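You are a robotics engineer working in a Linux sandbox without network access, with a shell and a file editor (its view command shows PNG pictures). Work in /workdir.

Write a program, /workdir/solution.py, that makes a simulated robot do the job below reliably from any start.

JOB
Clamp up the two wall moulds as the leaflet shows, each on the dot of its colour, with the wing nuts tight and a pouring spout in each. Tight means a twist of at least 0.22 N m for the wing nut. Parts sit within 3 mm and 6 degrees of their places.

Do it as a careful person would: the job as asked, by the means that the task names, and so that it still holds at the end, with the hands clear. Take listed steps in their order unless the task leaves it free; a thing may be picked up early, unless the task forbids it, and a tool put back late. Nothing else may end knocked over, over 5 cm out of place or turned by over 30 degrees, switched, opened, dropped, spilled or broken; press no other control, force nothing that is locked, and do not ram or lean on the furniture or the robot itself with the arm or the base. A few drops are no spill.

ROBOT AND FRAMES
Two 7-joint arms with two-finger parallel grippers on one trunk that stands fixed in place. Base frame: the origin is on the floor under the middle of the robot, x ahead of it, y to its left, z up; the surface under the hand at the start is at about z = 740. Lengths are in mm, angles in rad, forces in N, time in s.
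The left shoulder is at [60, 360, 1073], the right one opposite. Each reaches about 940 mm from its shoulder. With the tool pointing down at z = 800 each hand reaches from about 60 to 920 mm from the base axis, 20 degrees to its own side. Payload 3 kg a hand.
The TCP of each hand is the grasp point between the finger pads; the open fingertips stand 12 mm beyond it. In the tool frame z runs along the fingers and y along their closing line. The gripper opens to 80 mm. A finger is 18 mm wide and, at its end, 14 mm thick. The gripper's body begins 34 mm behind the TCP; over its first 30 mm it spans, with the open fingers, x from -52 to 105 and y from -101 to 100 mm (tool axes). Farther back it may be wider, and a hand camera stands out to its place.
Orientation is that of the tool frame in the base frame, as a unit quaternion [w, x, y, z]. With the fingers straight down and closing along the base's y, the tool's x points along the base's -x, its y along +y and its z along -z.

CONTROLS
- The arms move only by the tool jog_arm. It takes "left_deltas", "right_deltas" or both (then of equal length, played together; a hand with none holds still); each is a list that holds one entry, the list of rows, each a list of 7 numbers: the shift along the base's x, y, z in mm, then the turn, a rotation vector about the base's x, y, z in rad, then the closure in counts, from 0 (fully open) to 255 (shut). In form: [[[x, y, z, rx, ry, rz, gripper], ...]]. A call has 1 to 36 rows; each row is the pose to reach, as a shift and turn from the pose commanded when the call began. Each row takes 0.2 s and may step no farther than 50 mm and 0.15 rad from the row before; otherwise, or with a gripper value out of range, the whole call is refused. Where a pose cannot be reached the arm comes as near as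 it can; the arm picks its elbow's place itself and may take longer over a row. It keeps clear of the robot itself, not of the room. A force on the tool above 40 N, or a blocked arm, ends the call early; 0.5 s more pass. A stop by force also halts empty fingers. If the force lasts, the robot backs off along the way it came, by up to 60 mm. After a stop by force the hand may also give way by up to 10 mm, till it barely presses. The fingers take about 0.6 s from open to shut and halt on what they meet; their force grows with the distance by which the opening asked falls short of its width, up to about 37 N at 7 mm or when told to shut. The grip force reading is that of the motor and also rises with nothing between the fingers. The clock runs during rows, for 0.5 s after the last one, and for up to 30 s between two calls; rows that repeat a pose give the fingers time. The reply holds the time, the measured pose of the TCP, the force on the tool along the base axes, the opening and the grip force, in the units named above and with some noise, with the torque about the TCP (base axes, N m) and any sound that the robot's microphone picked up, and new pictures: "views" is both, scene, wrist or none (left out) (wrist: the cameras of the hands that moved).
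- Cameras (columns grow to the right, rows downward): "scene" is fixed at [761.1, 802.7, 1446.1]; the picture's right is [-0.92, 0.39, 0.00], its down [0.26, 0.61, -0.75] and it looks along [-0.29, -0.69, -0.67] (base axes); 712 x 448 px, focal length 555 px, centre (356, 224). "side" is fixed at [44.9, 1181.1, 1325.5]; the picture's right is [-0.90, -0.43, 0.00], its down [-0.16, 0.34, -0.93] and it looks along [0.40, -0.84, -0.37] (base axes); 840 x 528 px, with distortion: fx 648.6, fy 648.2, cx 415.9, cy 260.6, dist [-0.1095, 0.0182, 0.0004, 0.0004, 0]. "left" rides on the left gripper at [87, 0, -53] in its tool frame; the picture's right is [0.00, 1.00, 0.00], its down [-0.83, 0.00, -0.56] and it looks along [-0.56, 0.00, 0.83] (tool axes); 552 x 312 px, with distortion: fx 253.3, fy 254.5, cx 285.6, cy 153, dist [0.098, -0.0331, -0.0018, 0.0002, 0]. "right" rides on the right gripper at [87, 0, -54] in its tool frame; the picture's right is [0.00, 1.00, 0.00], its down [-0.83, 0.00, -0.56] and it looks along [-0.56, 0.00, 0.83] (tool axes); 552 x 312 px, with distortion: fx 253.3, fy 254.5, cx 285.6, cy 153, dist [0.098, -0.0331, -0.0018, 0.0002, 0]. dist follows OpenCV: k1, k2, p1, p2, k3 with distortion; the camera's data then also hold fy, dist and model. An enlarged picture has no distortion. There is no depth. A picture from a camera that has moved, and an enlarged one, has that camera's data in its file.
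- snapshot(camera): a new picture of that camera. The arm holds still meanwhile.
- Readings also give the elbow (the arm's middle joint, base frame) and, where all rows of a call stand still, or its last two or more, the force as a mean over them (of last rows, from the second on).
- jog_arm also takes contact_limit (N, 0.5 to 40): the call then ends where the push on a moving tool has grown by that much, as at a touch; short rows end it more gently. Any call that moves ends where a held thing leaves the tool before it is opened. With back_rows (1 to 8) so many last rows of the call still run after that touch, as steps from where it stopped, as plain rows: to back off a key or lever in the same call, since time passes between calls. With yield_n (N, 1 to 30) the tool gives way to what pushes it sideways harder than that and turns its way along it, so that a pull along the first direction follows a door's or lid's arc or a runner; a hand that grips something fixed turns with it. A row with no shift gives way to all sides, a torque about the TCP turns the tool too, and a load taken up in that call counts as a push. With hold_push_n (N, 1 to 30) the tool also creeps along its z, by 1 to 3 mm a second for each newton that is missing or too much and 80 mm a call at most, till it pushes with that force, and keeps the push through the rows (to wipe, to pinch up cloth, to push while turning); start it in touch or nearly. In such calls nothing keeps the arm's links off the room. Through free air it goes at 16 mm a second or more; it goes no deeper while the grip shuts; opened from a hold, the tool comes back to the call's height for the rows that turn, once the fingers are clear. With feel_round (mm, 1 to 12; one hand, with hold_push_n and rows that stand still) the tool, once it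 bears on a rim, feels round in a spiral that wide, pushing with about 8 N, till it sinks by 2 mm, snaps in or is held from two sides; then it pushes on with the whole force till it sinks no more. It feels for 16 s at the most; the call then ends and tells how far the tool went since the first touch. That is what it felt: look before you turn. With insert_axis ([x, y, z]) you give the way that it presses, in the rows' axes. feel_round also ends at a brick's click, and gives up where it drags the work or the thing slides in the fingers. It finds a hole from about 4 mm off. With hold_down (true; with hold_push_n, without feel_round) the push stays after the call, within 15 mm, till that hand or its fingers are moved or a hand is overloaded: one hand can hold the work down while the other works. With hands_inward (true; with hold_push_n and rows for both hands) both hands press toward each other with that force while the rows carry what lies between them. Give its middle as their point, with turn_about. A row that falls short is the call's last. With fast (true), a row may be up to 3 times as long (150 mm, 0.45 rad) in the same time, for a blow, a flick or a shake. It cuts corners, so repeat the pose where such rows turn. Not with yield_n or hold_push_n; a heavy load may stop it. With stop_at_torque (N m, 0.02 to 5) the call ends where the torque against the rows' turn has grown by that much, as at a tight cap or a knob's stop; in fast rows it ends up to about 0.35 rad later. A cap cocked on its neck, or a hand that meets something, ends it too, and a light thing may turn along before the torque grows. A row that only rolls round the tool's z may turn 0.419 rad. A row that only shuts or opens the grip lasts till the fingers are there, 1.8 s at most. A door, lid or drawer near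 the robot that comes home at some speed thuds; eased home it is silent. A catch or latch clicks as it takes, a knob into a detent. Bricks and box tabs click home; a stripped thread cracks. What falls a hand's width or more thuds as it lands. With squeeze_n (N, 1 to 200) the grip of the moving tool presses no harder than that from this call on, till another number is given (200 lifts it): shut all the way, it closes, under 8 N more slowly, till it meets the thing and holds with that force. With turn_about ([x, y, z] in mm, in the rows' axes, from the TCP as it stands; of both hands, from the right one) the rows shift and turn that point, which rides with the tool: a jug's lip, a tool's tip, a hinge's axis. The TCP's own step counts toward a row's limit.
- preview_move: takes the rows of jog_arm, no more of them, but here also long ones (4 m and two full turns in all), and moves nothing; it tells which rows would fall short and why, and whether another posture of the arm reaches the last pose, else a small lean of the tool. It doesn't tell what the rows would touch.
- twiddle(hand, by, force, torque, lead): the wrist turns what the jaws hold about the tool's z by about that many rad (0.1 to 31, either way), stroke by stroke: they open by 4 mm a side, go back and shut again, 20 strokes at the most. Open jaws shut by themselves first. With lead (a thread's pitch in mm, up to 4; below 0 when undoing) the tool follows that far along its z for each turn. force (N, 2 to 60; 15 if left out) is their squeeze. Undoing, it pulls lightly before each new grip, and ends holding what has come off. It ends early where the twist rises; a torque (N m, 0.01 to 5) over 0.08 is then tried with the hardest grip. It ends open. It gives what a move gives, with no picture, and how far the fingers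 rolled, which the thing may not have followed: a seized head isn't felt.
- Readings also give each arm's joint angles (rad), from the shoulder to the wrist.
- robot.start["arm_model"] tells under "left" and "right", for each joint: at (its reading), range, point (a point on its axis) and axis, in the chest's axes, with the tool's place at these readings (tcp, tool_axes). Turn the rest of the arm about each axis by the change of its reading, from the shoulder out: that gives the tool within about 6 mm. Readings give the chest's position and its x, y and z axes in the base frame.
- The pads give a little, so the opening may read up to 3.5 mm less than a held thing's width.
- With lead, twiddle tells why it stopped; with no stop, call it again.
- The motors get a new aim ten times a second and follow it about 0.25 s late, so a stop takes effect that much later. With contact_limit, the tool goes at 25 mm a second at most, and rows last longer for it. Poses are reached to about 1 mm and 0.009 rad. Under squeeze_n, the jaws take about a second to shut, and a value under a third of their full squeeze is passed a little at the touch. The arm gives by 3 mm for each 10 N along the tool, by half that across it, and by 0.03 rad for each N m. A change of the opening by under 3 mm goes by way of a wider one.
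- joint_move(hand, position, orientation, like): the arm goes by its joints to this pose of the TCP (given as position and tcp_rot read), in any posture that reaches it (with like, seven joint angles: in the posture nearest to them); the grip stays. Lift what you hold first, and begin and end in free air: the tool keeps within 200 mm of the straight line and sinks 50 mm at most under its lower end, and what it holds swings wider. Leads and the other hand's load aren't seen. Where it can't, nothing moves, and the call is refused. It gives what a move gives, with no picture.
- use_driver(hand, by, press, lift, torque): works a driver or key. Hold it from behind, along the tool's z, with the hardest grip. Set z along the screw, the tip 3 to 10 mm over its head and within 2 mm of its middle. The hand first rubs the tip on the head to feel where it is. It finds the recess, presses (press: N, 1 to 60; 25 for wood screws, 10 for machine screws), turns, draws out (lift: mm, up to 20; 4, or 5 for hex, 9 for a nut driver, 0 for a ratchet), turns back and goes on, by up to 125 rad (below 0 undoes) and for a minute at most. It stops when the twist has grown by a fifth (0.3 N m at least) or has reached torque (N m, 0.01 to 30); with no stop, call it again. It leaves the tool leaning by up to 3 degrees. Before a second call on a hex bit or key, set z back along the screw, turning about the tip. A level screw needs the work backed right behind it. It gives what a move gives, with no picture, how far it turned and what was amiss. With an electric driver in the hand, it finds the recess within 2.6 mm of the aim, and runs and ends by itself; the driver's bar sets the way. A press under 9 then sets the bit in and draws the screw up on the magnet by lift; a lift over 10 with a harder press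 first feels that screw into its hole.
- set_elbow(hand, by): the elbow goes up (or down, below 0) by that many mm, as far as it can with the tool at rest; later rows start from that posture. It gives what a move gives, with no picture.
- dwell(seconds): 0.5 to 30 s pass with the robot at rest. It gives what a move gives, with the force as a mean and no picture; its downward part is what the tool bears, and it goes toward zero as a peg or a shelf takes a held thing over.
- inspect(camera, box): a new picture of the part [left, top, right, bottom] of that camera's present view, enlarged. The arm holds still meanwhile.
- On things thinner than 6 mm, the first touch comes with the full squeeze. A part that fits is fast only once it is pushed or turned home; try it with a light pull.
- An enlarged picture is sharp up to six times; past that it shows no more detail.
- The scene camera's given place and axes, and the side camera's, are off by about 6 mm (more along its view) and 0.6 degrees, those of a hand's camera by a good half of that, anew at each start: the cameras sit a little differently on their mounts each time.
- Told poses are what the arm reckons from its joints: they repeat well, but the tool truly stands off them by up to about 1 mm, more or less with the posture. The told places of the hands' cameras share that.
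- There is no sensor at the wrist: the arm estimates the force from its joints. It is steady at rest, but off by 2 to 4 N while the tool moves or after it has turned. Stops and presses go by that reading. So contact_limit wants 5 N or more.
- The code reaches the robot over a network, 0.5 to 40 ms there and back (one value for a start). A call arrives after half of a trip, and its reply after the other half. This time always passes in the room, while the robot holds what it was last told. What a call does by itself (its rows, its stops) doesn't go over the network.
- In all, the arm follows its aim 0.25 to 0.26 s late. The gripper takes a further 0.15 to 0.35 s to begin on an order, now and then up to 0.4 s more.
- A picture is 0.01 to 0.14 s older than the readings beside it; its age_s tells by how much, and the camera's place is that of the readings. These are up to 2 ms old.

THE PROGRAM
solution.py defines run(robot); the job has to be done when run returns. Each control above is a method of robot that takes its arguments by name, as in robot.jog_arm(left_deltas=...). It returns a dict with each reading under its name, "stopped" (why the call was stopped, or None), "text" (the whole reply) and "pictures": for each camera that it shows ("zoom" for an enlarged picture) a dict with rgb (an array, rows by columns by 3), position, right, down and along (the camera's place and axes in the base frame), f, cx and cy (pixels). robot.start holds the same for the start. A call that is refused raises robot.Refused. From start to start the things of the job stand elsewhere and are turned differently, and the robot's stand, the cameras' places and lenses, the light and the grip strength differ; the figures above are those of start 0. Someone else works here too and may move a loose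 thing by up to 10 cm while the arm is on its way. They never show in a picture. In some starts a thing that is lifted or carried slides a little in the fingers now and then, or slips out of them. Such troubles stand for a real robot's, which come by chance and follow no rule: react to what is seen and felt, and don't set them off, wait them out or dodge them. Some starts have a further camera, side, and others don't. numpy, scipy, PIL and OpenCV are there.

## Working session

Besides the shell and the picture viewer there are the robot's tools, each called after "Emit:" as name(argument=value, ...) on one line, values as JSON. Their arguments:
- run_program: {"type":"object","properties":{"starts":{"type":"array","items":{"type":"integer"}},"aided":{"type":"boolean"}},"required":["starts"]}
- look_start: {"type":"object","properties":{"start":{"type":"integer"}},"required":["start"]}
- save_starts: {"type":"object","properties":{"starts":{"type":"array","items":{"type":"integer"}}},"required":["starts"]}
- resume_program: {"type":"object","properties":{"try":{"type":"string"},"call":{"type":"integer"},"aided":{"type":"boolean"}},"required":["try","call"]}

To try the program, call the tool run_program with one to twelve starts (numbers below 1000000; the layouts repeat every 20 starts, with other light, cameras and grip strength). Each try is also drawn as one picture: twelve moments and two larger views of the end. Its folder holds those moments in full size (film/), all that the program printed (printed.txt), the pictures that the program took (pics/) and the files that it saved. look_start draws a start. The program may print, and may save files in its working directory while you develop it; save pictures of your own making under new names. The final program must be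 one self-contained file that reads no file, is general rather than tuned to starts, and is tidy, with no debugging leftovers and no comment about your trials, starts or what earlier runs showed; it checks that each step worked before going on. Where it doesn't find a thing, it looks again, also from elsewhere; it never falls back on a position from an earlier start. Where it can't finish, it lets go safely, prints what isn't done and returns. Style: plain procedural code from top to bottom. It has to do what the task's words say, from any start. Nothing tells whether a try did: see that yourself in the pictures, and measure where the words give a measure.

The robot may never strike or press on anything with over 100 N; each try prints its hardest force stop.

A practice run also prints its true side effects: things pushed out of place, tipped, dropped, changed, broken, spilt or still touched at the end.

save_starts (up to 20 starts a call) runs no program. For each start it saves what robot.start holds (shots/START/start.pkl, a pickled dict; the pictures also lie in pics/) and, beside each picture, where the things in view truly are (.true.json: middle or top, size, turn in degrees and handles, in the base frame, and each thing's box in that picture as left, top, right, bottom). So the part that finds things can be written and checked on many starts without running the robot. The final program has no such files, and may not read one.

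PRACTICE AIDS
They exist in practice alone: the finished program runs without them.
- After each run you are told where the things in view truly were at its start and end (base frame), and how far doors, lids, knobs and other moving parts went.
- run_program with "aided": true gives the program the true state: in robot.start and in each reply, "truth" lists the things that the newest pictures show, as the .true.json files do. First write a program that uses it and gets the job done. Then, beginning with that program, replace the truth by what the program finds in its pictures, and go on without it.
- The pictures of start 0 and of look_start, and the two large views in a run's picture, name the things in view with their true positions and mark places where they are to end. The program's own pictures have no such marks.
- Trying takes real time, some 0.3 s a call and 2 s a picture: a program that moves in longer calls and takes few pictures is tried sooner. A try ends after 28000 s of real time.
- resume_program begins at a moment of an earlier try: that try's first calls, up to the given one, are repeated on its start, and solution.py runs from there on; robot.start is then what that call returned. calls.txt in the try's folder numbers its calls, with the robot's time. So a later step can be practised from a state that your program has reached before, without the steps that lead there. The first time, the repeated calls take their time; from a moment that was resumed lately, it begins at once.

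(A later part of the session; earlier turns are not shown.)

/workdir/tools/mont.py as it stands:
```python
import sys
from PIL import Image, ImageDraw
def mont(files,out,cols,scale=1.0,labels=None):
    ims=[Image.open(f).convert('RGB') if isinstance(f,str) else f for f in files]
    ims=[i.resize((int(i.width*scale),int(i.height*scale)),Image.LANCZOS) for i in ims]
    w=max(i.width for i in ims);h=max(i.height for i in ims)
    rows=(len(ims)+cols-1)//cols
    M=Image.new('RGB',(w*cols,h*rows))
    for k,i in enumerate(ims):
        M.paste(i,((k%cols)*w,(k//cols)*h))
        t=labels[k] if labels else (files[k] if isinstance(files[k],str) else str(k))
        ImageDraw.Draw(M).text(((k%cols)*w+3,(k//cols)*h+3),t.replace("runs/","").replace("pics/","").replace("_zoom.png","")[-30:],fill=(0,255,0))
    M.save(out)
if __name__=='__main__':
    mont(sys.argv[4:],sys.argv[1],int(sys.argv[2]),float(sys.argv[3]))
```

View /workdir/runs/032_start300/film.png

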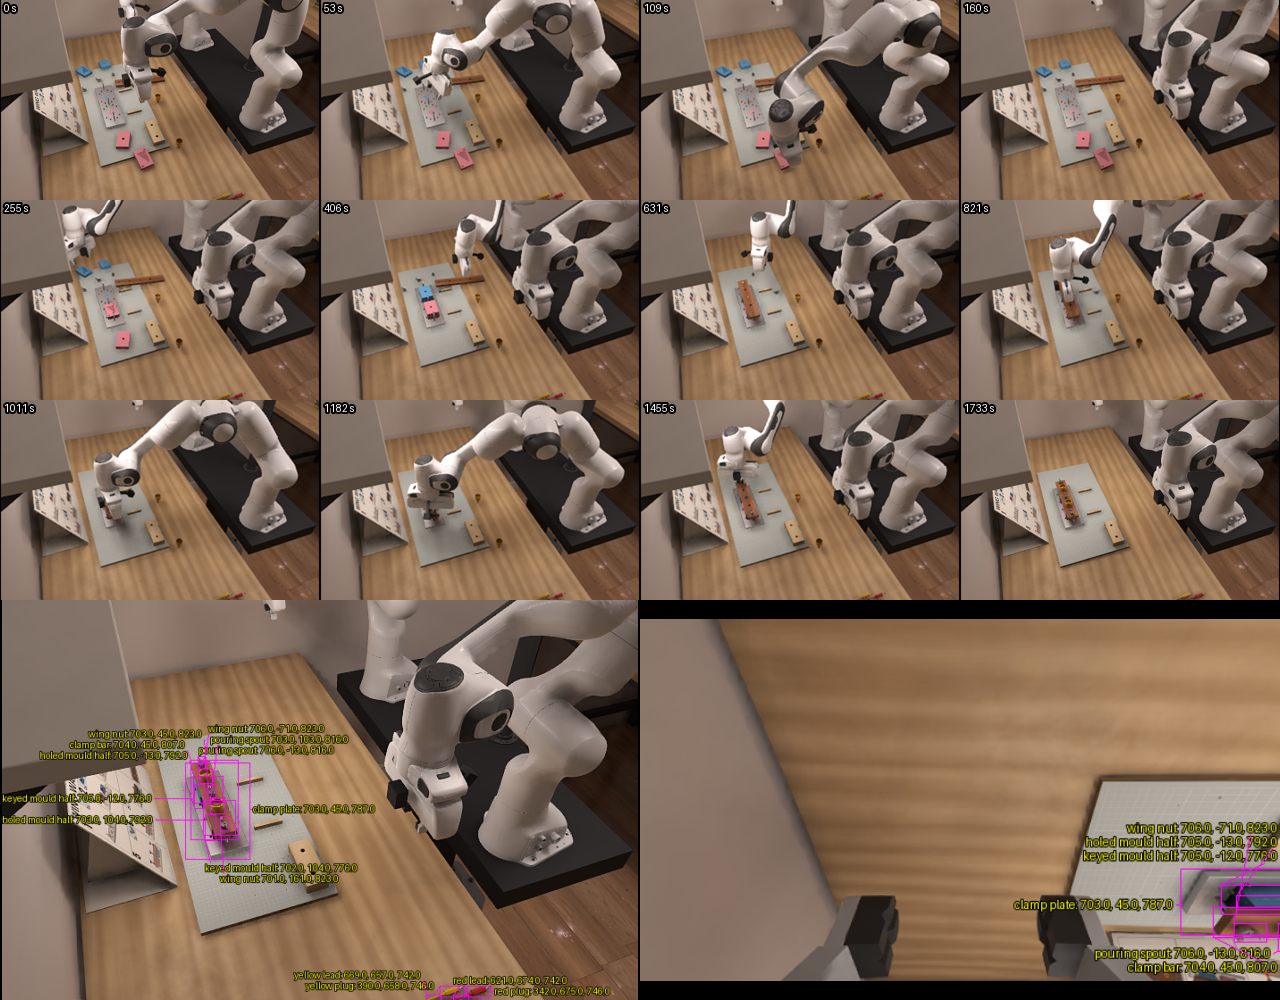

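Emit:
run_program(starts=[303,309,310,311,312,317])

```text
start 303: the program ran to its end; ended at 1519 s after 998 calls; force stops 0; side effects: none; picture: runs/033_start303/film.png
truly, at the start (base frame, mm): clamp plate middle [795.0, 95.0, 787.0], turned -90.0 degrees; keyed mould half middle [672.0, 458.0, 757.0], turned 12.0 degrees; holed mould half middle [827.0, 402.0, 760.0], turned 137.0 degrees; pouring spout middle [728.0, 338.0, 774.0], turned 18.0 degrees; keyed mould half middle [883.0, -176.0, 762.0], turned 153.0 degrees; holed mould half middle [597.0, 49.0, 758.0], turned -120.0 degrees; pouring spout middle [647.0, 250.0, 763.0], turned 173.0 degrees; clamp bar middle [690.0, 95.0, 769.0], turned -90.0 degrees; wing nut middle [709.0, -106.0, 761.0], turned 98.0 degrees; wing nut middle [735.0, -197.0, 761.0], turned 142.0 degrees; wing nut middle [752.0, -270.0, 750.0], turned 0.0 degrees; moulding work board middle [755.0, 95.0, 758.0], turned -90.0 degrees
truly, at the end (base frame, mm): clamp plate middle [776.0, 90.0, 787.0], turned -91.0 degrees; keyed mould half middle [777.0, 148.0, 776.0], turned -90.0 degrees; holed mould half middle [777.0, 148.0, 792.0], turned -90.0 degrees; pouring spout middle [777.0, 149.0, 816.0], turned -132.0 degrees; keyed mould half middle [776.0, 32.0, 776.0], turned -90.0 degrees; holed mould half middle [776.0, 32.0, 792.0], turned -90.0 degrees; pouring spout middle [776.0, 32.0, 816.0], turned -114.0 degrees; clamp bar middle [776.0, 91.0, 807.0], turned -90.0 degrees; wing nut middle [777.0, 206.0, 823.0], turned 99.0 degrees; wing nut middle [776.0, 90.0, 823.0], turned 106.0 degrees; wing nut middle [775.0, -26.0, 823.0], turned -70.0 degrees; yellow plug middle [490.0,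 708.0, 746.0], turned -91.0 degrees; red plug middle [442.0, 725.0, 746.0], turned -91.0 degrees; blue plug middle [490.0, 742.0, 746.0], turned -91.0 degrees
Both moulds are clamped up.

start 309: the program ran to its end; ended at 1666 s after 1047 calls; force stops 0; side effects: none; picture: runs/033_start309/film.png
truly, at the start (base frame, mm): clamp plate middle [745.0, 95.0, 787.0], turned -90.0 degrees; keyed mould half middle [708.0, 318.0, 762.0], turned -40.0 degrees; holed mould half middle [678.0, 439.0, 757.0], turned -165.0 degrees; pouring spout middle [537.0, 432.0, 763.0], turned -40.0 degrees; keyed mould half middle [849.0, -182.0, 762.0], turned 101.0 degrees; holed mould half middle [567.0, -267.0, 749.0], turned -14.0 degrees; pouring spout middle [825.0, 207.0, 774.0], turned -135.0 degrees; clamp bar middle [495.0, 131.0, 753.0], turned -131.0 degrees; wing nut middle [832.0, -40.0, 761.0], turned 6.0 degrees; wing nut middle [622.0, -75.0, 761.0], turned 62.0 degrees; wing nut middle [670.0, -269.0, 750.0], turned -71.0 degrees; moulding work board middle [705.0, 95.0, 758.0], turned -90.0 degrees; moulding leaflet middle [975.0, 95.0, 873.0], turned -90.0 degrees
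truly, at the end (base frame, mm): clamp plate middle [747.0, 99.0, 787.0], turned -91.0 degrees; keyed mould half middle [747.0, 157.0, 776.0], turned -91.0 degrees; holed mould half middle [748.0, 158.0, 792.0], turned 89.0 degrees; pouring spout middle [748.0, 158.0, 816.0], turned 109.0 degrees; keyed mould half middle [746.0, 42.0, 776.0], turned -91.0 degrees; holed mould half middle [746.0, 41.0, 792.0], turned -91.0 degrees; pouring spout middle [745.0, 42.0, 816.0], turned 161.0 degrees; clamp bar middle [747.0, 100.0, 807.0], turned -91.0 degrees; wing nut middle [748.0, 215.0, 823.0], turned 94.0 degrees; wing nut middle [747.0, 99.0, 823.0], turned 109.0 degrees; wing nut middle [745.0, -17.0, 823.0], turned -78.0 degrees; yellow plug middle [441.0, 708.0, 746.0], turned -91.0 degrees; red plug middle [393.0, 725.0, 746.0], turned -91.0 degrees; blue plug middle [441.0, 742.0, 746.0], turned -91.0 degrees; white plug middle [393.0, 759.0, 746.0], turned -91.0 degrees; black plug middle [441.0, 776.0, 746.0], turned -91.0 degrees
Setback: the nut 2 is no longer where it was
Setback: the nut 2 is not where it was left
Both moulds are clamped up.

start 310: the program ran to its end; ended at 1665 s after 1122 calls; force stops 0; side effects: none; picture: runs/033_start310/film.png
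truly, at the start (base frame, mm): clamp plate middle [465.0, 75.0, 782.0], turned 76.0 degrees; keyed mould half middle [744.0, 128.0, 762.0], turned 136.0 degrees; holed mould half middle [719.0, 237.0, 760.0], turned 28.0 degrees; pouring spout middle [607.0, 389.0, 763.0], turned 43.0 degrees; keyed mould half middle [757.0, -229.0, 762.0], turned -40.0 degrees; holed mould half middle [534.0, -216.0, 760.0], turned -139.0 degrees; pouring spout middle [665.0, 61.0, 774.0], turned 179.0 degrees; clamp bar middle [590.0, 45.0, 769.0], turned -90.0 degrees; wing nut middle [674.0, -18.0, 761.0], turned 22.0 degrees; wing nut middle [773.0, -8.0, 761.0], turned -63.0 degrees; wing nut middle [727.0, 15.0, 761.0], turned -71.0 degrees; moulding work board middle [655.0, 45.0, 758.0], turned -90.0 degrees
truly, at the end (base frame, mm): clamp plate middle [459.0, 75.0, 782.0], turned 59.0 degrees; keyed mould half middle [430.0, 25.0, 770.0], turned 59.0 degrees; holed mould half middle [429.0, 26.0, 785.0], turned -121.0 degrees; pouring spout middle [487.0, 125.0, 813.0], turned 43.0 degrees; keyed mould half middle [489.0, 125.0, 773.0], turned 59.0 degrees; holed mould half middle [487.0, 125.0, 789.0], turned -120.0 degrees; pouring spout middle [427.0, 26.0, 809.0], turned 88.0 degrees; clamp bar middle [458.0, 75.0, 802.0], turned -121.0 degrees; wing nut middle [456.0, 75.0, 818.0], turned 62.0 degrees; wing nut middle [397.0, -25.0, 814.0], turned 69.0 degrees; wing nut middle [516.0, 174.0, 822.0], turned 73.0 degrees; red lead middle [621.0, 674.0, 742.0]; white lead middle [621.0, 708.0, 742.0]; yellow lead middle [669.0, 657.0, 742.0]
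Setback: the pink keyed half is no longer where it was
Setback: the plate is no longer where it was
Both moulds are clamped up.

start 311: the program ran to its end; ended at 1459 s after 971 calls; force stops 0; side effects: none; picture: runs/033_start311/film.png
truly, at the start (base frame, mm): clamp plate middle [695.0, -5.0, 787.0], turned -90.0 degrees; keyed mould half middle [665.0, 226.0, 762.0], turned -79.0 degrees; holed mould half middle [630.0, 352.0, 756.0], turned 139.0 degrees; pouring spout middle [536.0, 352.0, 763.0], turned 11.0 degrees; keyed mould half middle [596.0, -250.0, 762.0], turned 24.0 degrees; holed mould half middle [469.0, -292.0, 755.0], turned 127.0 degrees; pouring spout middle [476.0, 307.0, 763.0], turned 117.0 degrees; clamp bar middle [590.0, -5.0, 769.0], turned -90.0 degrees; wing nut middle [674.0, -244.0, 761.0], turned -103.0 degrees; wing nut middle [529.0, -35.0, 761.0], turned -122.0 degrees; wing nut middle [596.0, -376.0, 750.0], turned 100.0 degrees; moulding work board middle [655.0, -5.0, 758.0], turned -90.0 degrees
truly, at the end (base frame, mm): clamp plate middle [690.0, 2.0, 787.0], turned -91.0 degrees; keyed mould half middle [691.0, 60.0, 776.0], turned -91.0 degrees; holed mould half middle [690.0, 60.0, 792.0], turned 89.0 degrees; pouring spout middle [691.0, 59.0, 816.0], turned 41.0 degrees; keyed mould half middle [690.0, -56.0, 776.0], turned -91.0 degrees; holed mould half middle [690.0, -56.0, 792.0], turned 89.0 degrees; pouring spout middle [689.0, -57.0, 816.0], turned 128.0 degrees; clamp bar middle [690.0, 3.0, 807.0], turned -91.0 degrees; wing nut middle [690.0, 2.0, 823.0], turned -108.0 degrees; wing nut middle [692.0, 118.0, 823.0], turned -79.0 degrees; wing nut middle [688.0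, -114.0, 823.0], turned 51.0 degrees; red lead middle [621.0, 624.0, 742.0]; white lead middle [621.0, 658.0, 742.0]; yellow lead middle [669.0, 607.0, 742.0]; blue lead middle [669.0, 641.0, 742.0]; black lead middle [669.0, 675.0, 742.0]
Setback: the blue holed half is no longer where it was
Both moulds are clamped up.

start 312: the program ran to its end; ended at 1745 s after 1139 calls; force stops 0; side effects: none; picture: runs/033_start312/film.png
truly, at the start (base frame, mm): clamp plate middle [796.0, 26.0, 787.0], turned -84.0 degrees; keyed mould half middle [790.0, 335.0, 762.0], turned -90.0 degrees; holed mould half middle [688.0, 312.0, 760.0], turned -170.0 degrees; pouring spout middle [853.0, 370.0, 774.0], turned -54.0 degrees; keyed mould half middle [793.0, -250.0, 760.0], turned -89.0 degrees; holed mould half middle [694.0, -209.0, 760.0], turned -42.0 degrees; pouring spout middle [742.0, 422.0, 774.0], turned -74.0 degrees; clamp bar middle [640.0, 95.0, 769.0], turned -90.0 degrees; wing nut middle [525.0, 59.0, 750.0], turned -93.0 degrees; wing nut middle [509.0, -137.0, 750.0], turned -37.0 degrees; wing nut middle [560.0, -247.0, 750.0], turned 143.0 degrees; moulding work board middle [705.0, 95.0, 758.0], turned -90.0 degrees; moulding leaflet middle [977.0, 103.0, 873.0], turned -88.0 degrees
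truly, at the end (base frame, mm): clamp plate middle [778.0, 27.0, 787.0], turned -84.0 degrees; keyed mould half middle [773.0, 85.0, 776.0], turned -84.0 degrees; holed mould half middle [773.0, 84.0, 792.0], turned 96.0 degrees; pouring spout middle [784.0, -31.0, 816.0], turned -79.0 degrees; keyed mould half middle [784.0, -31.0, 776.0], turned -84.0 degrees; holed mould half middle [784.0, -31.0, 792.0], turned -84.0 degrees; pouring spout middle [772.0, 83.0, 816.0], turned 142.0 degrees; clamp bar middle [778.0, 26.0, 807.0], turned -84.0 degrees; wing nut middle [766.0, 142.0, 823.0], turned -85.0 degrees; wing nut middle [778.0, 27.0, 823.0], turned -75.0 degrees; wing nut middle [790.0, -89.0, 823.0], turned 116.0 degrees
Setback: the nut 1 is no longer where it was
Setback: the nut 1 is not where it was left
Setback: the nut 3 sits badly in the fingers
Both moulds are clamped up.

start 317: the program ran to its end; ended at 1438 s after 941 calls; force stops 0; side effects: none; picture: runs/033_start317/film.png
truly, at the start (base frame, mm): clamp plate middle [748.0, -3.0, 787.0], turned -90.0 degrees; keyed mould half middle [816.0, 298.0, 762.0], turned -165.0 degrees; holed mould half middle [695.0, 238.0, 760.0], turned -90.0 degrees; pouring spout middle [678.0, 326.0, 774.0], turned -15.0 degrees; keyed mould half middle [823.0, -248.0, 762.0], turned -90.0 degrees; holed mould half middle [550.0, -15.0, 759.0], turned -140.0 degrees; pouring spout middle [553.0, 224.0, 763.0], turned -144.0 degrees; clamp bar middle [643.0, -2.0, 769.0], turned -90.0 degrees; wing nut middle [497.0, -252.0, 750.0], turned -103.0 degrees; wing nut middle [711.0, -288.0, 761.0], turned -146.0 degrees; wing nut middle [565.0, -285.0, 761.0], turned -111.0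 degrees; moulding work board middle [708.0, -2.0, 758.0], turned -90.0 degrees
truly, at the end (base frame, mm): clamp plate middle [747.0, 0.0, 787.0], turned -90.0 degrees; keyed mould half middle [747.0, 58.0, 776.0], turned -90.0 degrees; holed mould half middle [746.0, 58.0, 792.0], turned -90.0 degrees; pouring spout middle [746.0, 57.0, 816.0], turned -45.0 degrees; keyed mould half middle [748.0, -58.0, 776.0], turned -90.0 degrees; holed mould half middle [748.0, -58.0, 792.0], turned 90.0 degrees; pouring spout middle [748.0, -58.0, 816.0], turned -23.0 degrees; clamp bar middle [747.0, -1.0, 807.0], turned -90.0 degrees; wing nut middle [747.0, 116.0, 823.0], turned 101.0 degrees; wing nut middle [748.0, -116.0, 823.0], turned -63.0 degrees; wing nut middle [747.0, 0.0, 823.0], turned -75.0 degrees; yellow plug middle [441.0, 608.0, 746.0], turned -91.0 degrees; red plug middle [393.0, 625.0, 746.0], turned -91.0 degrees; blue plug middle [441.0, 642.0, 746.0], turned -91.0 degrees; white plug middle [393.0, 659.0, 746.0], turned -91.0 degrees; black plug middle [441.0, 676.0, 746.0], turned -91.0 degrees
Both moulds are clamped up.
```

```bash
cd /workdir; diff <(cat /tmp/src_v8/*.py) solution.py && echo same; cp solution.py /tmp/solution_v8.py; L=""; for s in 032_start305 032_start308 032_start316 032_start300 032_start307 032_start313 033_start303 033_start309 033_start310 033_start311 033_start312 033_start317; do L="$L $(ls runs/$s/pics/*zoom.png | awk -F/ '{split($NF,a,"_"); print a[1]+0, $0}' | sort -n | tail -1 | cut -d' ' -f2)"; done; python3 tools/mont.py /tmp/m.png 3 1 $L
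```

```text
same
```

View /workdir/runs/033_start310/film.png

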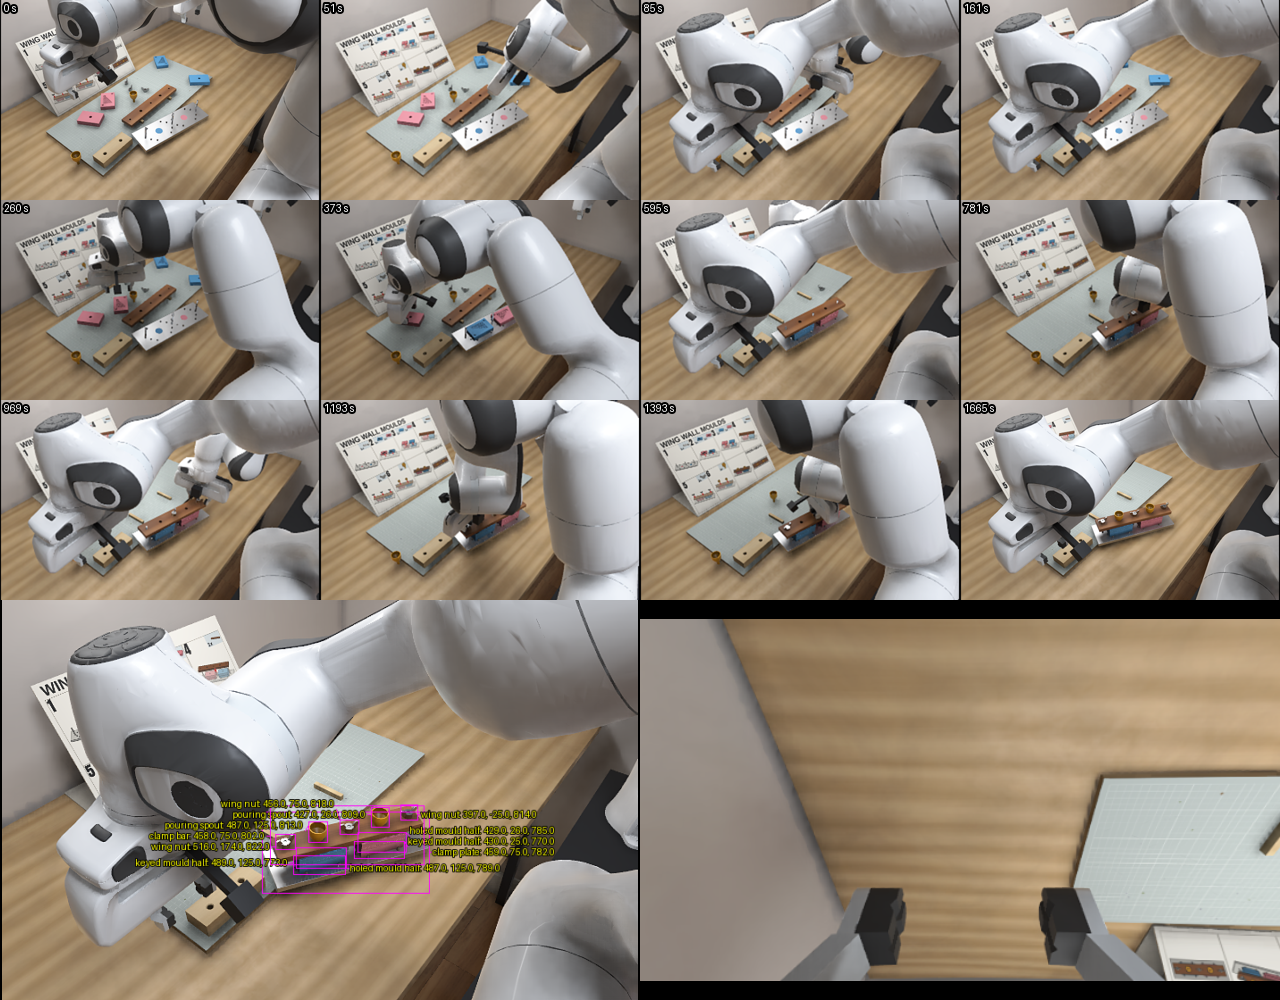

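View /tmp/m.png

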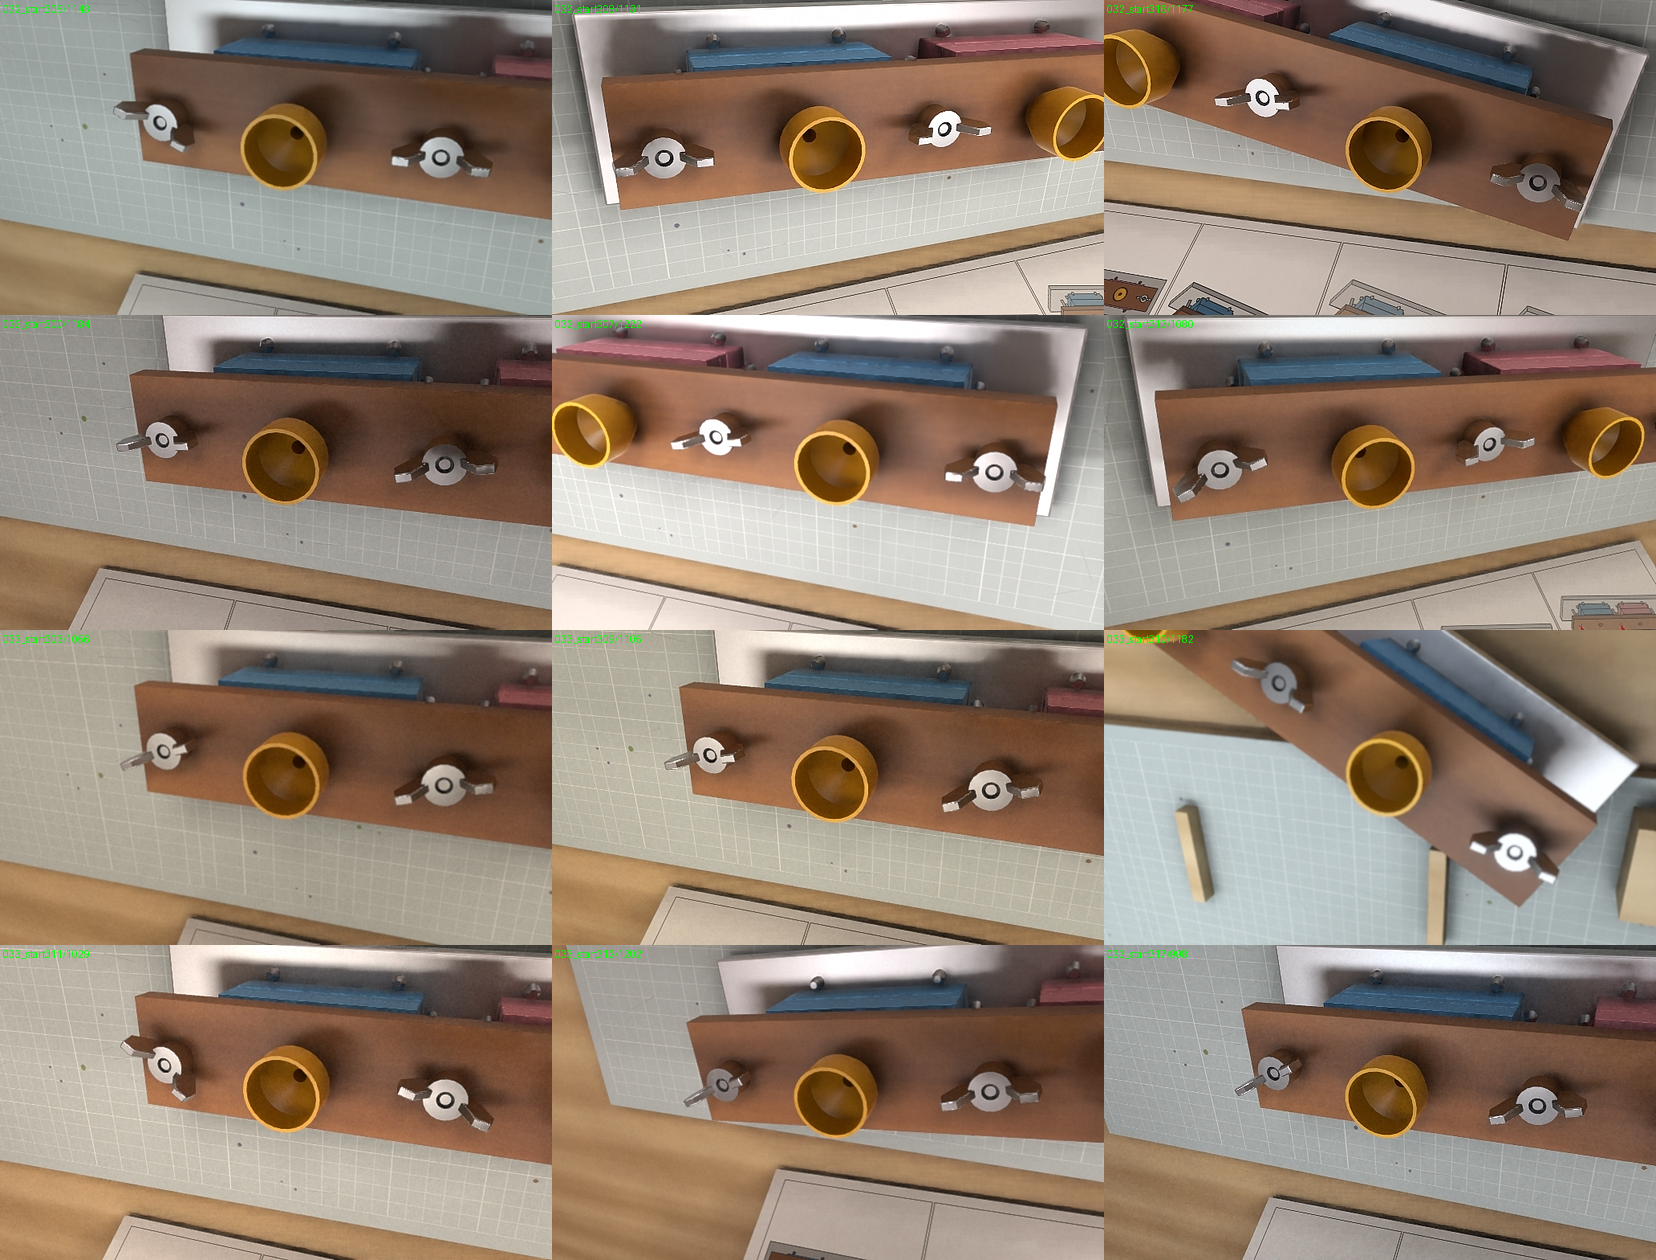

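```bash
cd /workdir
grep -n "#" solution.py | grep -v -- "# -----" | cut -c1-170; grep -n "open(\|imwrite\|pickle\|print(\|truth" solution.py
```

```text
125:    limits[3, 0] = 0.74  # short of the stretched elbow, where the arm loses its way
126:    limits[5, 0] = 0.25  # short of the stretched wrist
379:# The steps of the leaflet: each part with its place on the plate. The middle nut holds the bar level for the others.
387:# The ways in which a part can lie on a level surface, the upright one first.
395:# Two ways in which a small part may lean on an edge.
397:# Tilts from which a part rights itself when it is let go, each with the gap to the ground that the hand needs then.
906:# Range of hue in degrees and of strength, for each material.
1201:# For each kind of part: the tool's poses in the part's axes, the widths between the pads and the costs.
1265:    if "spout" in name:  # it lies more safely than it stands on its stem
1343:# How far each kind of part goes down from where it first meets its pins, keys, studs or hole.
1345:# How far a part may sink when it is let go because the fingertips have touched down first.
1424:    if not is_small(name):  # the flat pads keep flat sides from rolling
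1573:NO_GRASP = 40.0  # the least cost of a slide after which a part still cannot be gripped
1666:TWIST = 0.4  # N m that a nut is to bear, well over the 0.22 that is asked
1782:MOST_STEPS = 40  # for any one part, setbacks included
30:        print(f"Setback: {trouble}")
1959:    print(f"Not done: {', '.join(to_do())}" if to_do() else "Both moulds are clamped up.")
```

Emit:
run_program(starts=[301,302,304,306,314,315,318,319])

```text
start 301: the program ran to its end; ended at 1536 s after 982 calls; force stops 0; side effects: none; picture: runs/034_start301/film.png
truly, at the start (base frame, mm): clamp plate middle [744.0, 99.0, 787.0], turned -89.0 degrees; keyed mould half middle [573.0, 411.0, 758.0], turned -142.0 degrees; holed mould half middle [487.0, 154.0, 756.0], turned 87.0 degrees; pouring spout middle [649.0, 42.0, 774.0], turned 144.0 degrees; keyed mould half middle [744.0, -254.0, 762.0], turned -81.0 degrees; holed mould half middle [483.0, -131.0, 756.0], turned 92.0 degrees; pouring spout middle [449.0, 242.0, 763.0], turned 175.0 degrees; clamp bar middle [589.0, 50.0, 769.0], turned -91.0 degrees; wing nut middle [516.0, 17.0, 761.0], turned -163.0 degrees; wing nut middle [763.0, -153.0, 761.0], turned -74.0 degrees; wing nut middle [510.0, -265.0, 761.0], turned 120.0 degrees; moulding work board middle [654.0, 49.0, 758.0], turned -91.0 degrees; moulding leaflet middle [925.0, 84.0, 873.0], turned -90.0 degrees
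truly, at the end (base frame, mm): clamp plate middle [745.0, 94.0, 787.0], turned -90.0 degrees; keyed mould half middle [745.0, 152.0, 776.0], turned -91.0 degrees; holed mould half middle [745.0, 152.0, 792.0], turned -90.0 degrees; pouring spout middle [745.0, 37.0, 816.0], turned -126.0 degrees; keyed mould half middle [744.0, 36.0, 776.0], turned -90.0 degrees; holed mould half middle [745.0, 37.0, 792.0], turned 90.0 degrees; pouring spout middle [745.0, 151.0, 816.0], turned 175.0 degrees; clamp bar middle [744.0, 94.0, 807.0], turned -90.0 degrees; wing nut middle [745.0, 210.0, 823.0], turned 96.0 degrees; wing nut middle [745.0, 94.0, 823.0], turned 113.0 degrees; wing nut middle [744.0, -22.0, 823.0], turned -67.0 degrees; yellow plug middle [390.0, 658.0, 746.0], turned -91.0 degrees; red plug middle [342.0, 675.0, 746.0], turned -91.0 degrees; blue plug middle [390.0, 692.0, 746.0], turned -91.0 degrees; white plug middle [342.0, 709.0, 746.0], turned -91.0 degrees; black plug middle [390.0, 726.0, 746.0], turned -91.0 degrees
Both moulds are clamped up.

start 302: the program ran to its end; ended at 1602 s after 1051 calls; force stops 0; side effects: none; picture: runs/034_start302/film.png
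truly, at the start (base frame, mm): clamp plate middle [717.0, 71.0, 787.0], turned 77.0 degrees; keyed mould half middle [818.0, 360.0, 759.0], turned -91.0 degrees; holed mould half middle [474.0, 340.0, 755.0], turned 74.0 degrees; pouring spout middle [477.0, 208.0, 763.0], turned -117.0 degrees; keyed mould half middle [631.0, -269.0, 751.0], turned 5.0 degrees; holed mould half middle [461.0, -143.0, 755.0], turned -127.0 degrees; pouring spout middle [747.0, 409.0, 774.0], turned -179.0 degrees; clamp bar middle [590.0, 95.0, 769.0], turned -90.0 degrees; wing nut middle [525.0, 101.0, 761.0], turned -61.0 degrees; wing nut middle [454.0, 131.0, 750.0], turned -67.0 degrees; wing nut middle [485.0, 20.0, 750.0], turned 166.0 degrees; moulding leaflet middle [928.0, 84.0, 873.0], turned -92.0 degrees; moulding work board middle [655.0, 95.0, 758.0], turned -90.0 degrees
truly, at the end (base frame, mm): clamp plate middle [721.0, 68.0, 787.0], turned 75.0 degrees; keyed mould half middle [707.0, 12.0, 776.0], turned 75.0 degrees; holed mould half middle [707.0, 12.0, 792.0], turned 75.0 degrees; pouring spout middle [708.0, 11.0, 816.0], turned -131.0 degrees; keyed mould half middle [736.0, 124.0, 776.0], turned 75.0 degrees; holed mould half middle [736.0, 124.0, 792.0], turned -104.0 degrees; pouring spout middle [736.0, 123.0, 816.0], turned 138.0 degrees; clamp bar middle [721.0, 67.0, 807.0], turned -104.0 degrees; wing nut middle [721.0, 68.0, 823.0], turned -91.0 degrees; wing nut middle [750.0, 180.0, 823.0], turned 75.0 degrees; wing nut middle [692.0, -45.0, 822.0], turned -108.0 degrees; red lead middle [621.0, 724.0, 742.0]
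Both moulds are clamped up.

start 304: the program ran to its end; ended at 1772 s after 1091 calls; force stops 0; side effects: none; picture: runs/034_start304/film.png
truly, at the start (base frame, mm): clamp plate middle [695.0, -55.0, 787.0], turned -90.0 degrees; keyed mould half middle [461.0, 78.0, 757.0], turned 65.0 degrees; holed mould half middle [670.0, 298.0, 757.0], turned 59.0 degrees; pouring spout middle [578.0, 304.0, 763.0], turned 134.0 degrees; keyed mould half middle [694.0, -274.0, 762.0], turned 16.0 degrees; holed mould half middle [588.0, -417.0, 755.0], turned 90.0 degrees; pouring spout middle [788.0, 97.0, 774.0], turned 36.0 degrees; clamp bar middle [590.0, -55.0, 769.0], turned -90.0 degrees; wing nut middle [694.0, -412.0, 750.0], turned 63.0 degrees; wing nut middle [488.0, -306.0, 748.0], turned 81.0 degrees; wing nut middle [521.0, -82.0, 761.0], turned 140.0 degrees; moulding work board middle [655.0, -55.0, 758.0], turned -90.0 degrees
truly, at the end (base frame, mm): clamp plate middle [696.0, -70.0, 787.0], turned -91.0 degrees; keyed mould half middle [698.0, -12.0, 776.0], turned -91.0 degrees; holed mould half middle [698.0, -12.0, 792.0], turned 89.0 degrees; pouring spout middle [699.0, -13.0, 816.0], turned 80.0 degrees; keyed mould half middle [695.0, -128.0, 776.0], turned -91.0 degrees; holed mould half middle [695.0, -128.0, 792.0], turned 89.0 degrees; pouring spout middle [695.0, -129.0, 816.0], turned -25.0 degrees; clamp bar middle [697.0, -70.0, 807.0], turned -91.0 degrees; wing nut middle [693.0, -186.0, 823.0], turned 105.0 degrees; wing nut middle [699.0, 46.0, 823.0], turned -89.0 degrees; wing nut middle [696.0, -70.0, 823.0], turned 106.0 degrees; yellow plug middle [390.0, 558.0, 746.0], turned -91.0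 degrees; red plug middle [342.0, 575.0, 746.0], turned -91.0 degrees; blue plug middle [390.0, 592.0, 746.0], turned -91.0 degrees; white plug middle [342.0, 609.0, 746.0], turned -91.0 degrees; black plug middle [390.0, 626.0, 746.0], turned -91.0 degrees
Setback: the pink keyed half is no longer where it was
Setback: the pink keyed half has slipped from the fingers
Both moulds are clamped up.

start 306: the program ran to its end; ended at 1560 s after 966 calls; force stops 0; side effects: none; picture: runs/034_start306/film.png
truly, at the start (base frame, mm): clamp plate middle [745.0, -5.0, 787.0], turned -90.0 degrees; keyed mould half middle [508.0, 158.0, 751.0], turned 55.0 degrees; holed mould half middle [696.0, 344.0, 756.0], turned 8.0 degrees; pouring spout middle [611.0, 143.0, 774.0], turned -34.0 degrees; keyed mould half middle [722.0, -237.0, 762.0], turned -156.0 degrees; holed mould half middle [529.0, -97.0, 756.0], turned 125.0 degrees; pouring spout middle [807.0, 208.0, 774.0], turned -97.0 degrees; clamp bar middle [538.0, 34.0, 756.0], turned 4.0 degrees; wing nut middle [573.0, -360.0, 747.0], turned -3.0 degrees; wing nut middle [540.0, -265.0, 750.0], turned -89.0 degrees; wing nut middle [838.0, -250.0, 761.0], turned 142.0 degrees; moulding work board middle [705.0, -5.0, 758.0], turned -90.0 degrees
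truly, at the end (base frame, mm): clamp plate middle [747.0, -6.0, 787.0], turned -91.0 degrees; keyed mould half middle [748.0, 52.0, 776.0], turned -91.0 degrees; holed mould half middle [748.0, 51.0, 792.0], turned -91.0 degrees; pouring spout middle [746.0, -64.0, 816.0], turned -64.0 degrees; keyed mould half middle [746.0, -64.0, 776.0], turned -91.0 degrees; holed mould half middle [746.0, -64.0, 792.0], turned 89.0 degrees; pouring spout middle [748.0, 51.0, 816.0], turned -159.0 degrees; clamp bar middle [747.0, -6.0, 807.0], turned -91.0 degrees; wing nut middle [745.0, -122.0, 823.0], turned 125.0 degrees; wing nut middle [749.0, 110.0, 823.0], turned -92.0 degrees; wing nut middle [747.0, -6.0, 823.0], turned -76.0 degrees; red lead middle [671.0, 624.0, 742.0]; white lead middle [671.0, 658.0, 742.0]
Both moulds are clamped up.

start 314: the program ran to its end; ended at 1712 s after 1110 calls; force stops 0; side effects: none; picture: runs/034_start314/film.png
truly, at the start (base frame, mm): clamp plate middle [695.0, 95.0, 787.0], turned -90.0 degrees; keyed mould half middle [749.0, 305.0, 762.0], turned 8.0 degrees; holed mould half middle [629.0, 380.0, 760.0], turned 62.0 degrees; pouring spout middle [732.0, 438.0, 763.0], turned -49.0 degrees; keyed mould half middle [641.0, -122.0, 762.0], turned -64.0 degrees; holed mould half middle [468.0, 22.0, 755.0], turned -66.0 degrees; pouring spout middle [573.0, -4.0, 774.0], turned 77.0 degrees; clamp bar middle [448.0, 259.0, 746.0], turned 95.0 degrees; wing nut middle [781.0, -163.0, 761.0], turned -69.0 degrees; wing nut middle [617.0, -221.0, 761.0], turned 91.0 degrees; wing nut middle [523.0, -219.0, 761.0], turned -66.0 degrees; moulding work board middle [655.0, 95.0, 758.0], turned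 -90.0 degrees; moulding leaflet middle [924.0, 78.0, 873.0], turned -92.0 degrees
truly, at the end (base frame, mm): clamp plate middle [699.0, 97.0, 787.0], turned -89.0 degrees; keyed mould half middle [699.0, 154.0, 776.0], turned -89.0 degrees; holed mould half middle [699.0, 155.0, 792.0], turned 91.0 degrees; pouring spout middle [699.0, 155.0, 816.0], turned -138.0 degrees; keyed mould half middle [700.0, 39.0, 776.0], turned -89.0 degrees; holed mould half middle [701.0, 39.0, 792.0], turned -89.0 degrees; pouring spout middle [701.0, 39.0, 816.0], turned 168.0 degrees; clamp bar middle [699.0, 97.0, 807.0], turned 91.0 degrees; wing nut middle [698.0, 213.0, 822.0], turned -87.0 degrees; wing nut middle [701.0, -19.0, 823.0], turned -112.0 degrees; wing nut middle [699.0, 97.0, 823.0], turned -81.0 degrees; red lead middle [621.0, 724.0, 742.0]
Setback: the blue keyed half does not sit in its place
Setback: the bar has slipped from the fingers
Both moulds are clamped up.

start 315: the program ran to its end; ended at 1825 s after 1132 calls; force stops 0; side effects: none; picture: runs/034_start315/film.png
truly, at the start (base frame, mm): clamp plate middle [712.0, 133.0, 787.0], turned -73.0 degrees; keyed mould half middle [532.0, 402.0, 757.0], turned -6.0 degrees; holed mould half middle [466.0, 168.0, 755.0], turned -154.0 degrees; pouring spout middle [770.0, 355.0, 774.0], turned -102.0 degrees; keyed mould half middle [738.0, -270.0, 762.0], turned -73.0 degrees; holed mould half middle [507.0, 52.0, 760.0], turned 105.0 degrees; pouring spout middle [462.0, -40.0, 763.0], turned 14.0 degrees; clamp bar middle [590.0, 45.0, 769.0], turned -90.0 degrees; wing nut middle [466.0, -200.0, 750.0], turned -20.0 degrees; wing nut middle [706.0, -154.0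, 761.0], turned -60.0 degrees; wing nut middle [491.0, -323.0, 750.0], turned -122.0 degrees; moulding work board middle [655.0, 45.0, 758.0], turned -90.0 degrees
truly, at the end (base frame, mm): clamp plate middle [696.0, 133.0, 787.0], turned -73.0 degrees; keyed mould half middle [679.0, 189.0, 776.0], turned -73.0 degrees; holed mould half middle [679.0, 188.0, 792.0], turned -73.0 degrees; pouring spout middle [678.0, 189.0, 816.0], turned -85.0 degrees; keyed mould half middle [714.0, 78.0, 776.0], turned -73.0 degrees; holed mould half middle [713.0, 78.0, 792.0], turned 107.0 degrees; pouring spout middle [713.0, 77.0, 816.0], turned 31.0 degrees; clamp bar middle [695.0, 134.0, 807.0], turned -73.0 degrees; wing nut middle [696.0, 133.0, 823.0], turned -80.0 degrees; wing nut middle [662.0, 244.0, 823.0], turned -66.0 degrees; wing nut middle [731.0, 23.0, 823.0], turned -100.0 degrees; yellow plug middle [390.0, 658.0, 746.0], turned -91.0 degrees; red plug middle [342.0, 675.0, 746.0], turned -91.0 degrees; blue plug middle [390.0, 692.0, 746.0], turned -91.0 degrees; red lead middle [621.0, 674.0, 742.0]; yellow lead middle [669.0, 657.0, 742.0]
Setback: the blue keyed half does not sit in its place
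Setback: the right hand did not get where it was sent (stopped in row 16 (right hand): the held thing left the tool; the commanded pose is now the measured one)
Setback: the nut 3 has slipped from the fingers
Setback: the nut 3 is not where it was left
Both moulds are clamped up.

start 318: the program ran to its end; ended at 1576 s after 1019 calls; force stops 0; side effects: none; picture: runs/034_start318/film.png
truly, at the start (base frame, mm): clamp plate middle [745.0, 95.0, 787.0], turned -90.0 degrees; keyed mould half middle [832.0, 382.0, 762.0], turned 123.0 degrees; holed mould half middle [504.0, 416.0, 749.0], turned -59.0 degrees; pouring spout middle [667.0, 309.0, 774.0], turned 1.0 degrees; keyed mould half middle [552.0, -195.0, 762.0], turned -135.0 degrees; holed mould half middle [742.0, -259.0, 756.0], turned -134.0 degrees; pouring spout middle [671.0, 351.0, 774.0], turned -93.0 degrees; clamp bar middle [640.0, 95.0, 769.0], turned -90.0 degrees; wing nut middle [529.0, 180.0, 750.0], turned -123.0 degrees; wing nut middle [562.0, -111.0, 761.0], turned -5.0 degrees; wing nut middle [511.0, 37.0, 750.0], turned 59.0 degrees; moulding work board middle [705.0, 95.0, 758.0], turned -90.0 degrees
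truly, at the end (base frame, mm): clamp plate middle [747.0, 99.0, 787.0], turned -92.0 degrees; keyed mould half middle [749.0, 157.0, 776.0], turned -92.0 degrees; holed mould half middle [749.0, 157.0, 792.0], turned -92.0 degrees; pouring spout middle [746.0, 41.0, 816.0], turned 119.0 degrees; keyed mould half middle [745.0, 41.0, 776.0], turned -92.0 degrees; holed mould half middle [745.0, 41.0, 792.0], turned -92.0 degrees; pouring spout middle [750.0, 157.0, 816.0], turned -128.0 degrees; clamp bar middle [747.0, 99.0, 807.0], turned -92.0 degrees; wing nut middle [751.0, 215.0, 823.0], turned -83.0 degrees; wing nut middle [743.0, -17.0, 823.0], turned -72.0 degrees; wing nut middle [747.0, 99.0, 823.0], turned 107.0 degrees; yellow plug middle [440.0, 708.0, 746.0], turned -91.0 degrees; red plug middle [392.0, 725.0, 746.0], turned -91.0 degrees; blue plug middle [440.0, 742.0, 746.0], turned -91.0 degrees; white plug middle [392.0, 759.0, 746.0], turned -91.0 degrees; black plug middle [440.0, 776.0, 746.0], turned -91.0 degrees
Setback: the blue keyed half is no longer where it was
Setback: the blue keyed half does not sit in its place
Both moulds are clamped up.

start 319: the program ran to its end; ended at 1636 s after 1060 calls; force stops 0; side effects: none; picture: runs/034_start319/film.png
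truly, at the start (base frame, mm): clamp plate middle [750.0, 23.0, 787.0], turned 101.0 degrees; keyed mould half middle [646.0, 403.0, 759.0], turned -39.0 degrees; holed mould half middle [502.0, 265.0, 749.0], turned -18.0 degrees; pouring spout middle [506.0, 108.0, 763.0], turned -116.0 degrees; keyed mould half middle [568.0, -234.0, 762.0], turned -28.0 degrees; holed mould half middle [550.0, -92.0, 759.0], turned 13.0 degrees; pouring spout middle [787.0, 348.0, 774.0], turned -161.0 degrees; clamp bar middle [514.0, 28.0, 754.0], turned -4.0 degrees; wing nut middle [564.0, 184.0, 761.0], turned -109.0 degrees; wing nut middle [760.0, -272.0, 761.0], turned 106.0 degrees; wing nut middle [658.0, -190.0, 761.0], turned -89.0 degrees; moulding work board middle [705.0, 45.0, 758.0], turned -90.0 degrees
truly, at the end (base frame, mm): clamp plate middle [741.0, 24.0, 787.0], turned 100.0 degrees; keyed mould half middle [752.0, -32.0, 776.0], turned 100.0 degrees; holed mould half middle [752.0, -32.0, 792.0], turned 100.0 degrees; pouring spout middle [752.0, -33.0, 816.0], turned 164.0 degrees; keyed mould half middle [731.0, 82.0, 776.0], turned 100.0 degrees; holed mould half middle [731.0, 82.0, 792.0], turned -80.0 degrees; pouring spout middle [732.0, 82.0, 816.0], turned -62.0 degrees; clamp bar middle [741.0, 25.0, 807.0], turned -80.0 degrees; wing nut middle [721.0, 139.0, 823.0], turned 63.0 degrees; wing nut middle [762.0, -90.0, 822.0], turned -75.0 degrees; wing nut middle [741.0, 24.0, 823.0], turned -84.0 degrees; yellow plug middle [440.0, 658.0, 746.0], turned -91.0 degrees; red plug middle [392.0, 675.0, 746.0], turned -91.0 degrees; blue plug middle [440.0, 692.0, 746.0], turned -91.0 degrees; white plug middle [392.0, 709.0, 746.0],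 turned -91.0 degrees; black plug middle [440.0, 726.0, 746.0], turned -91.0 degrees
Both moulds are clamped up.
```

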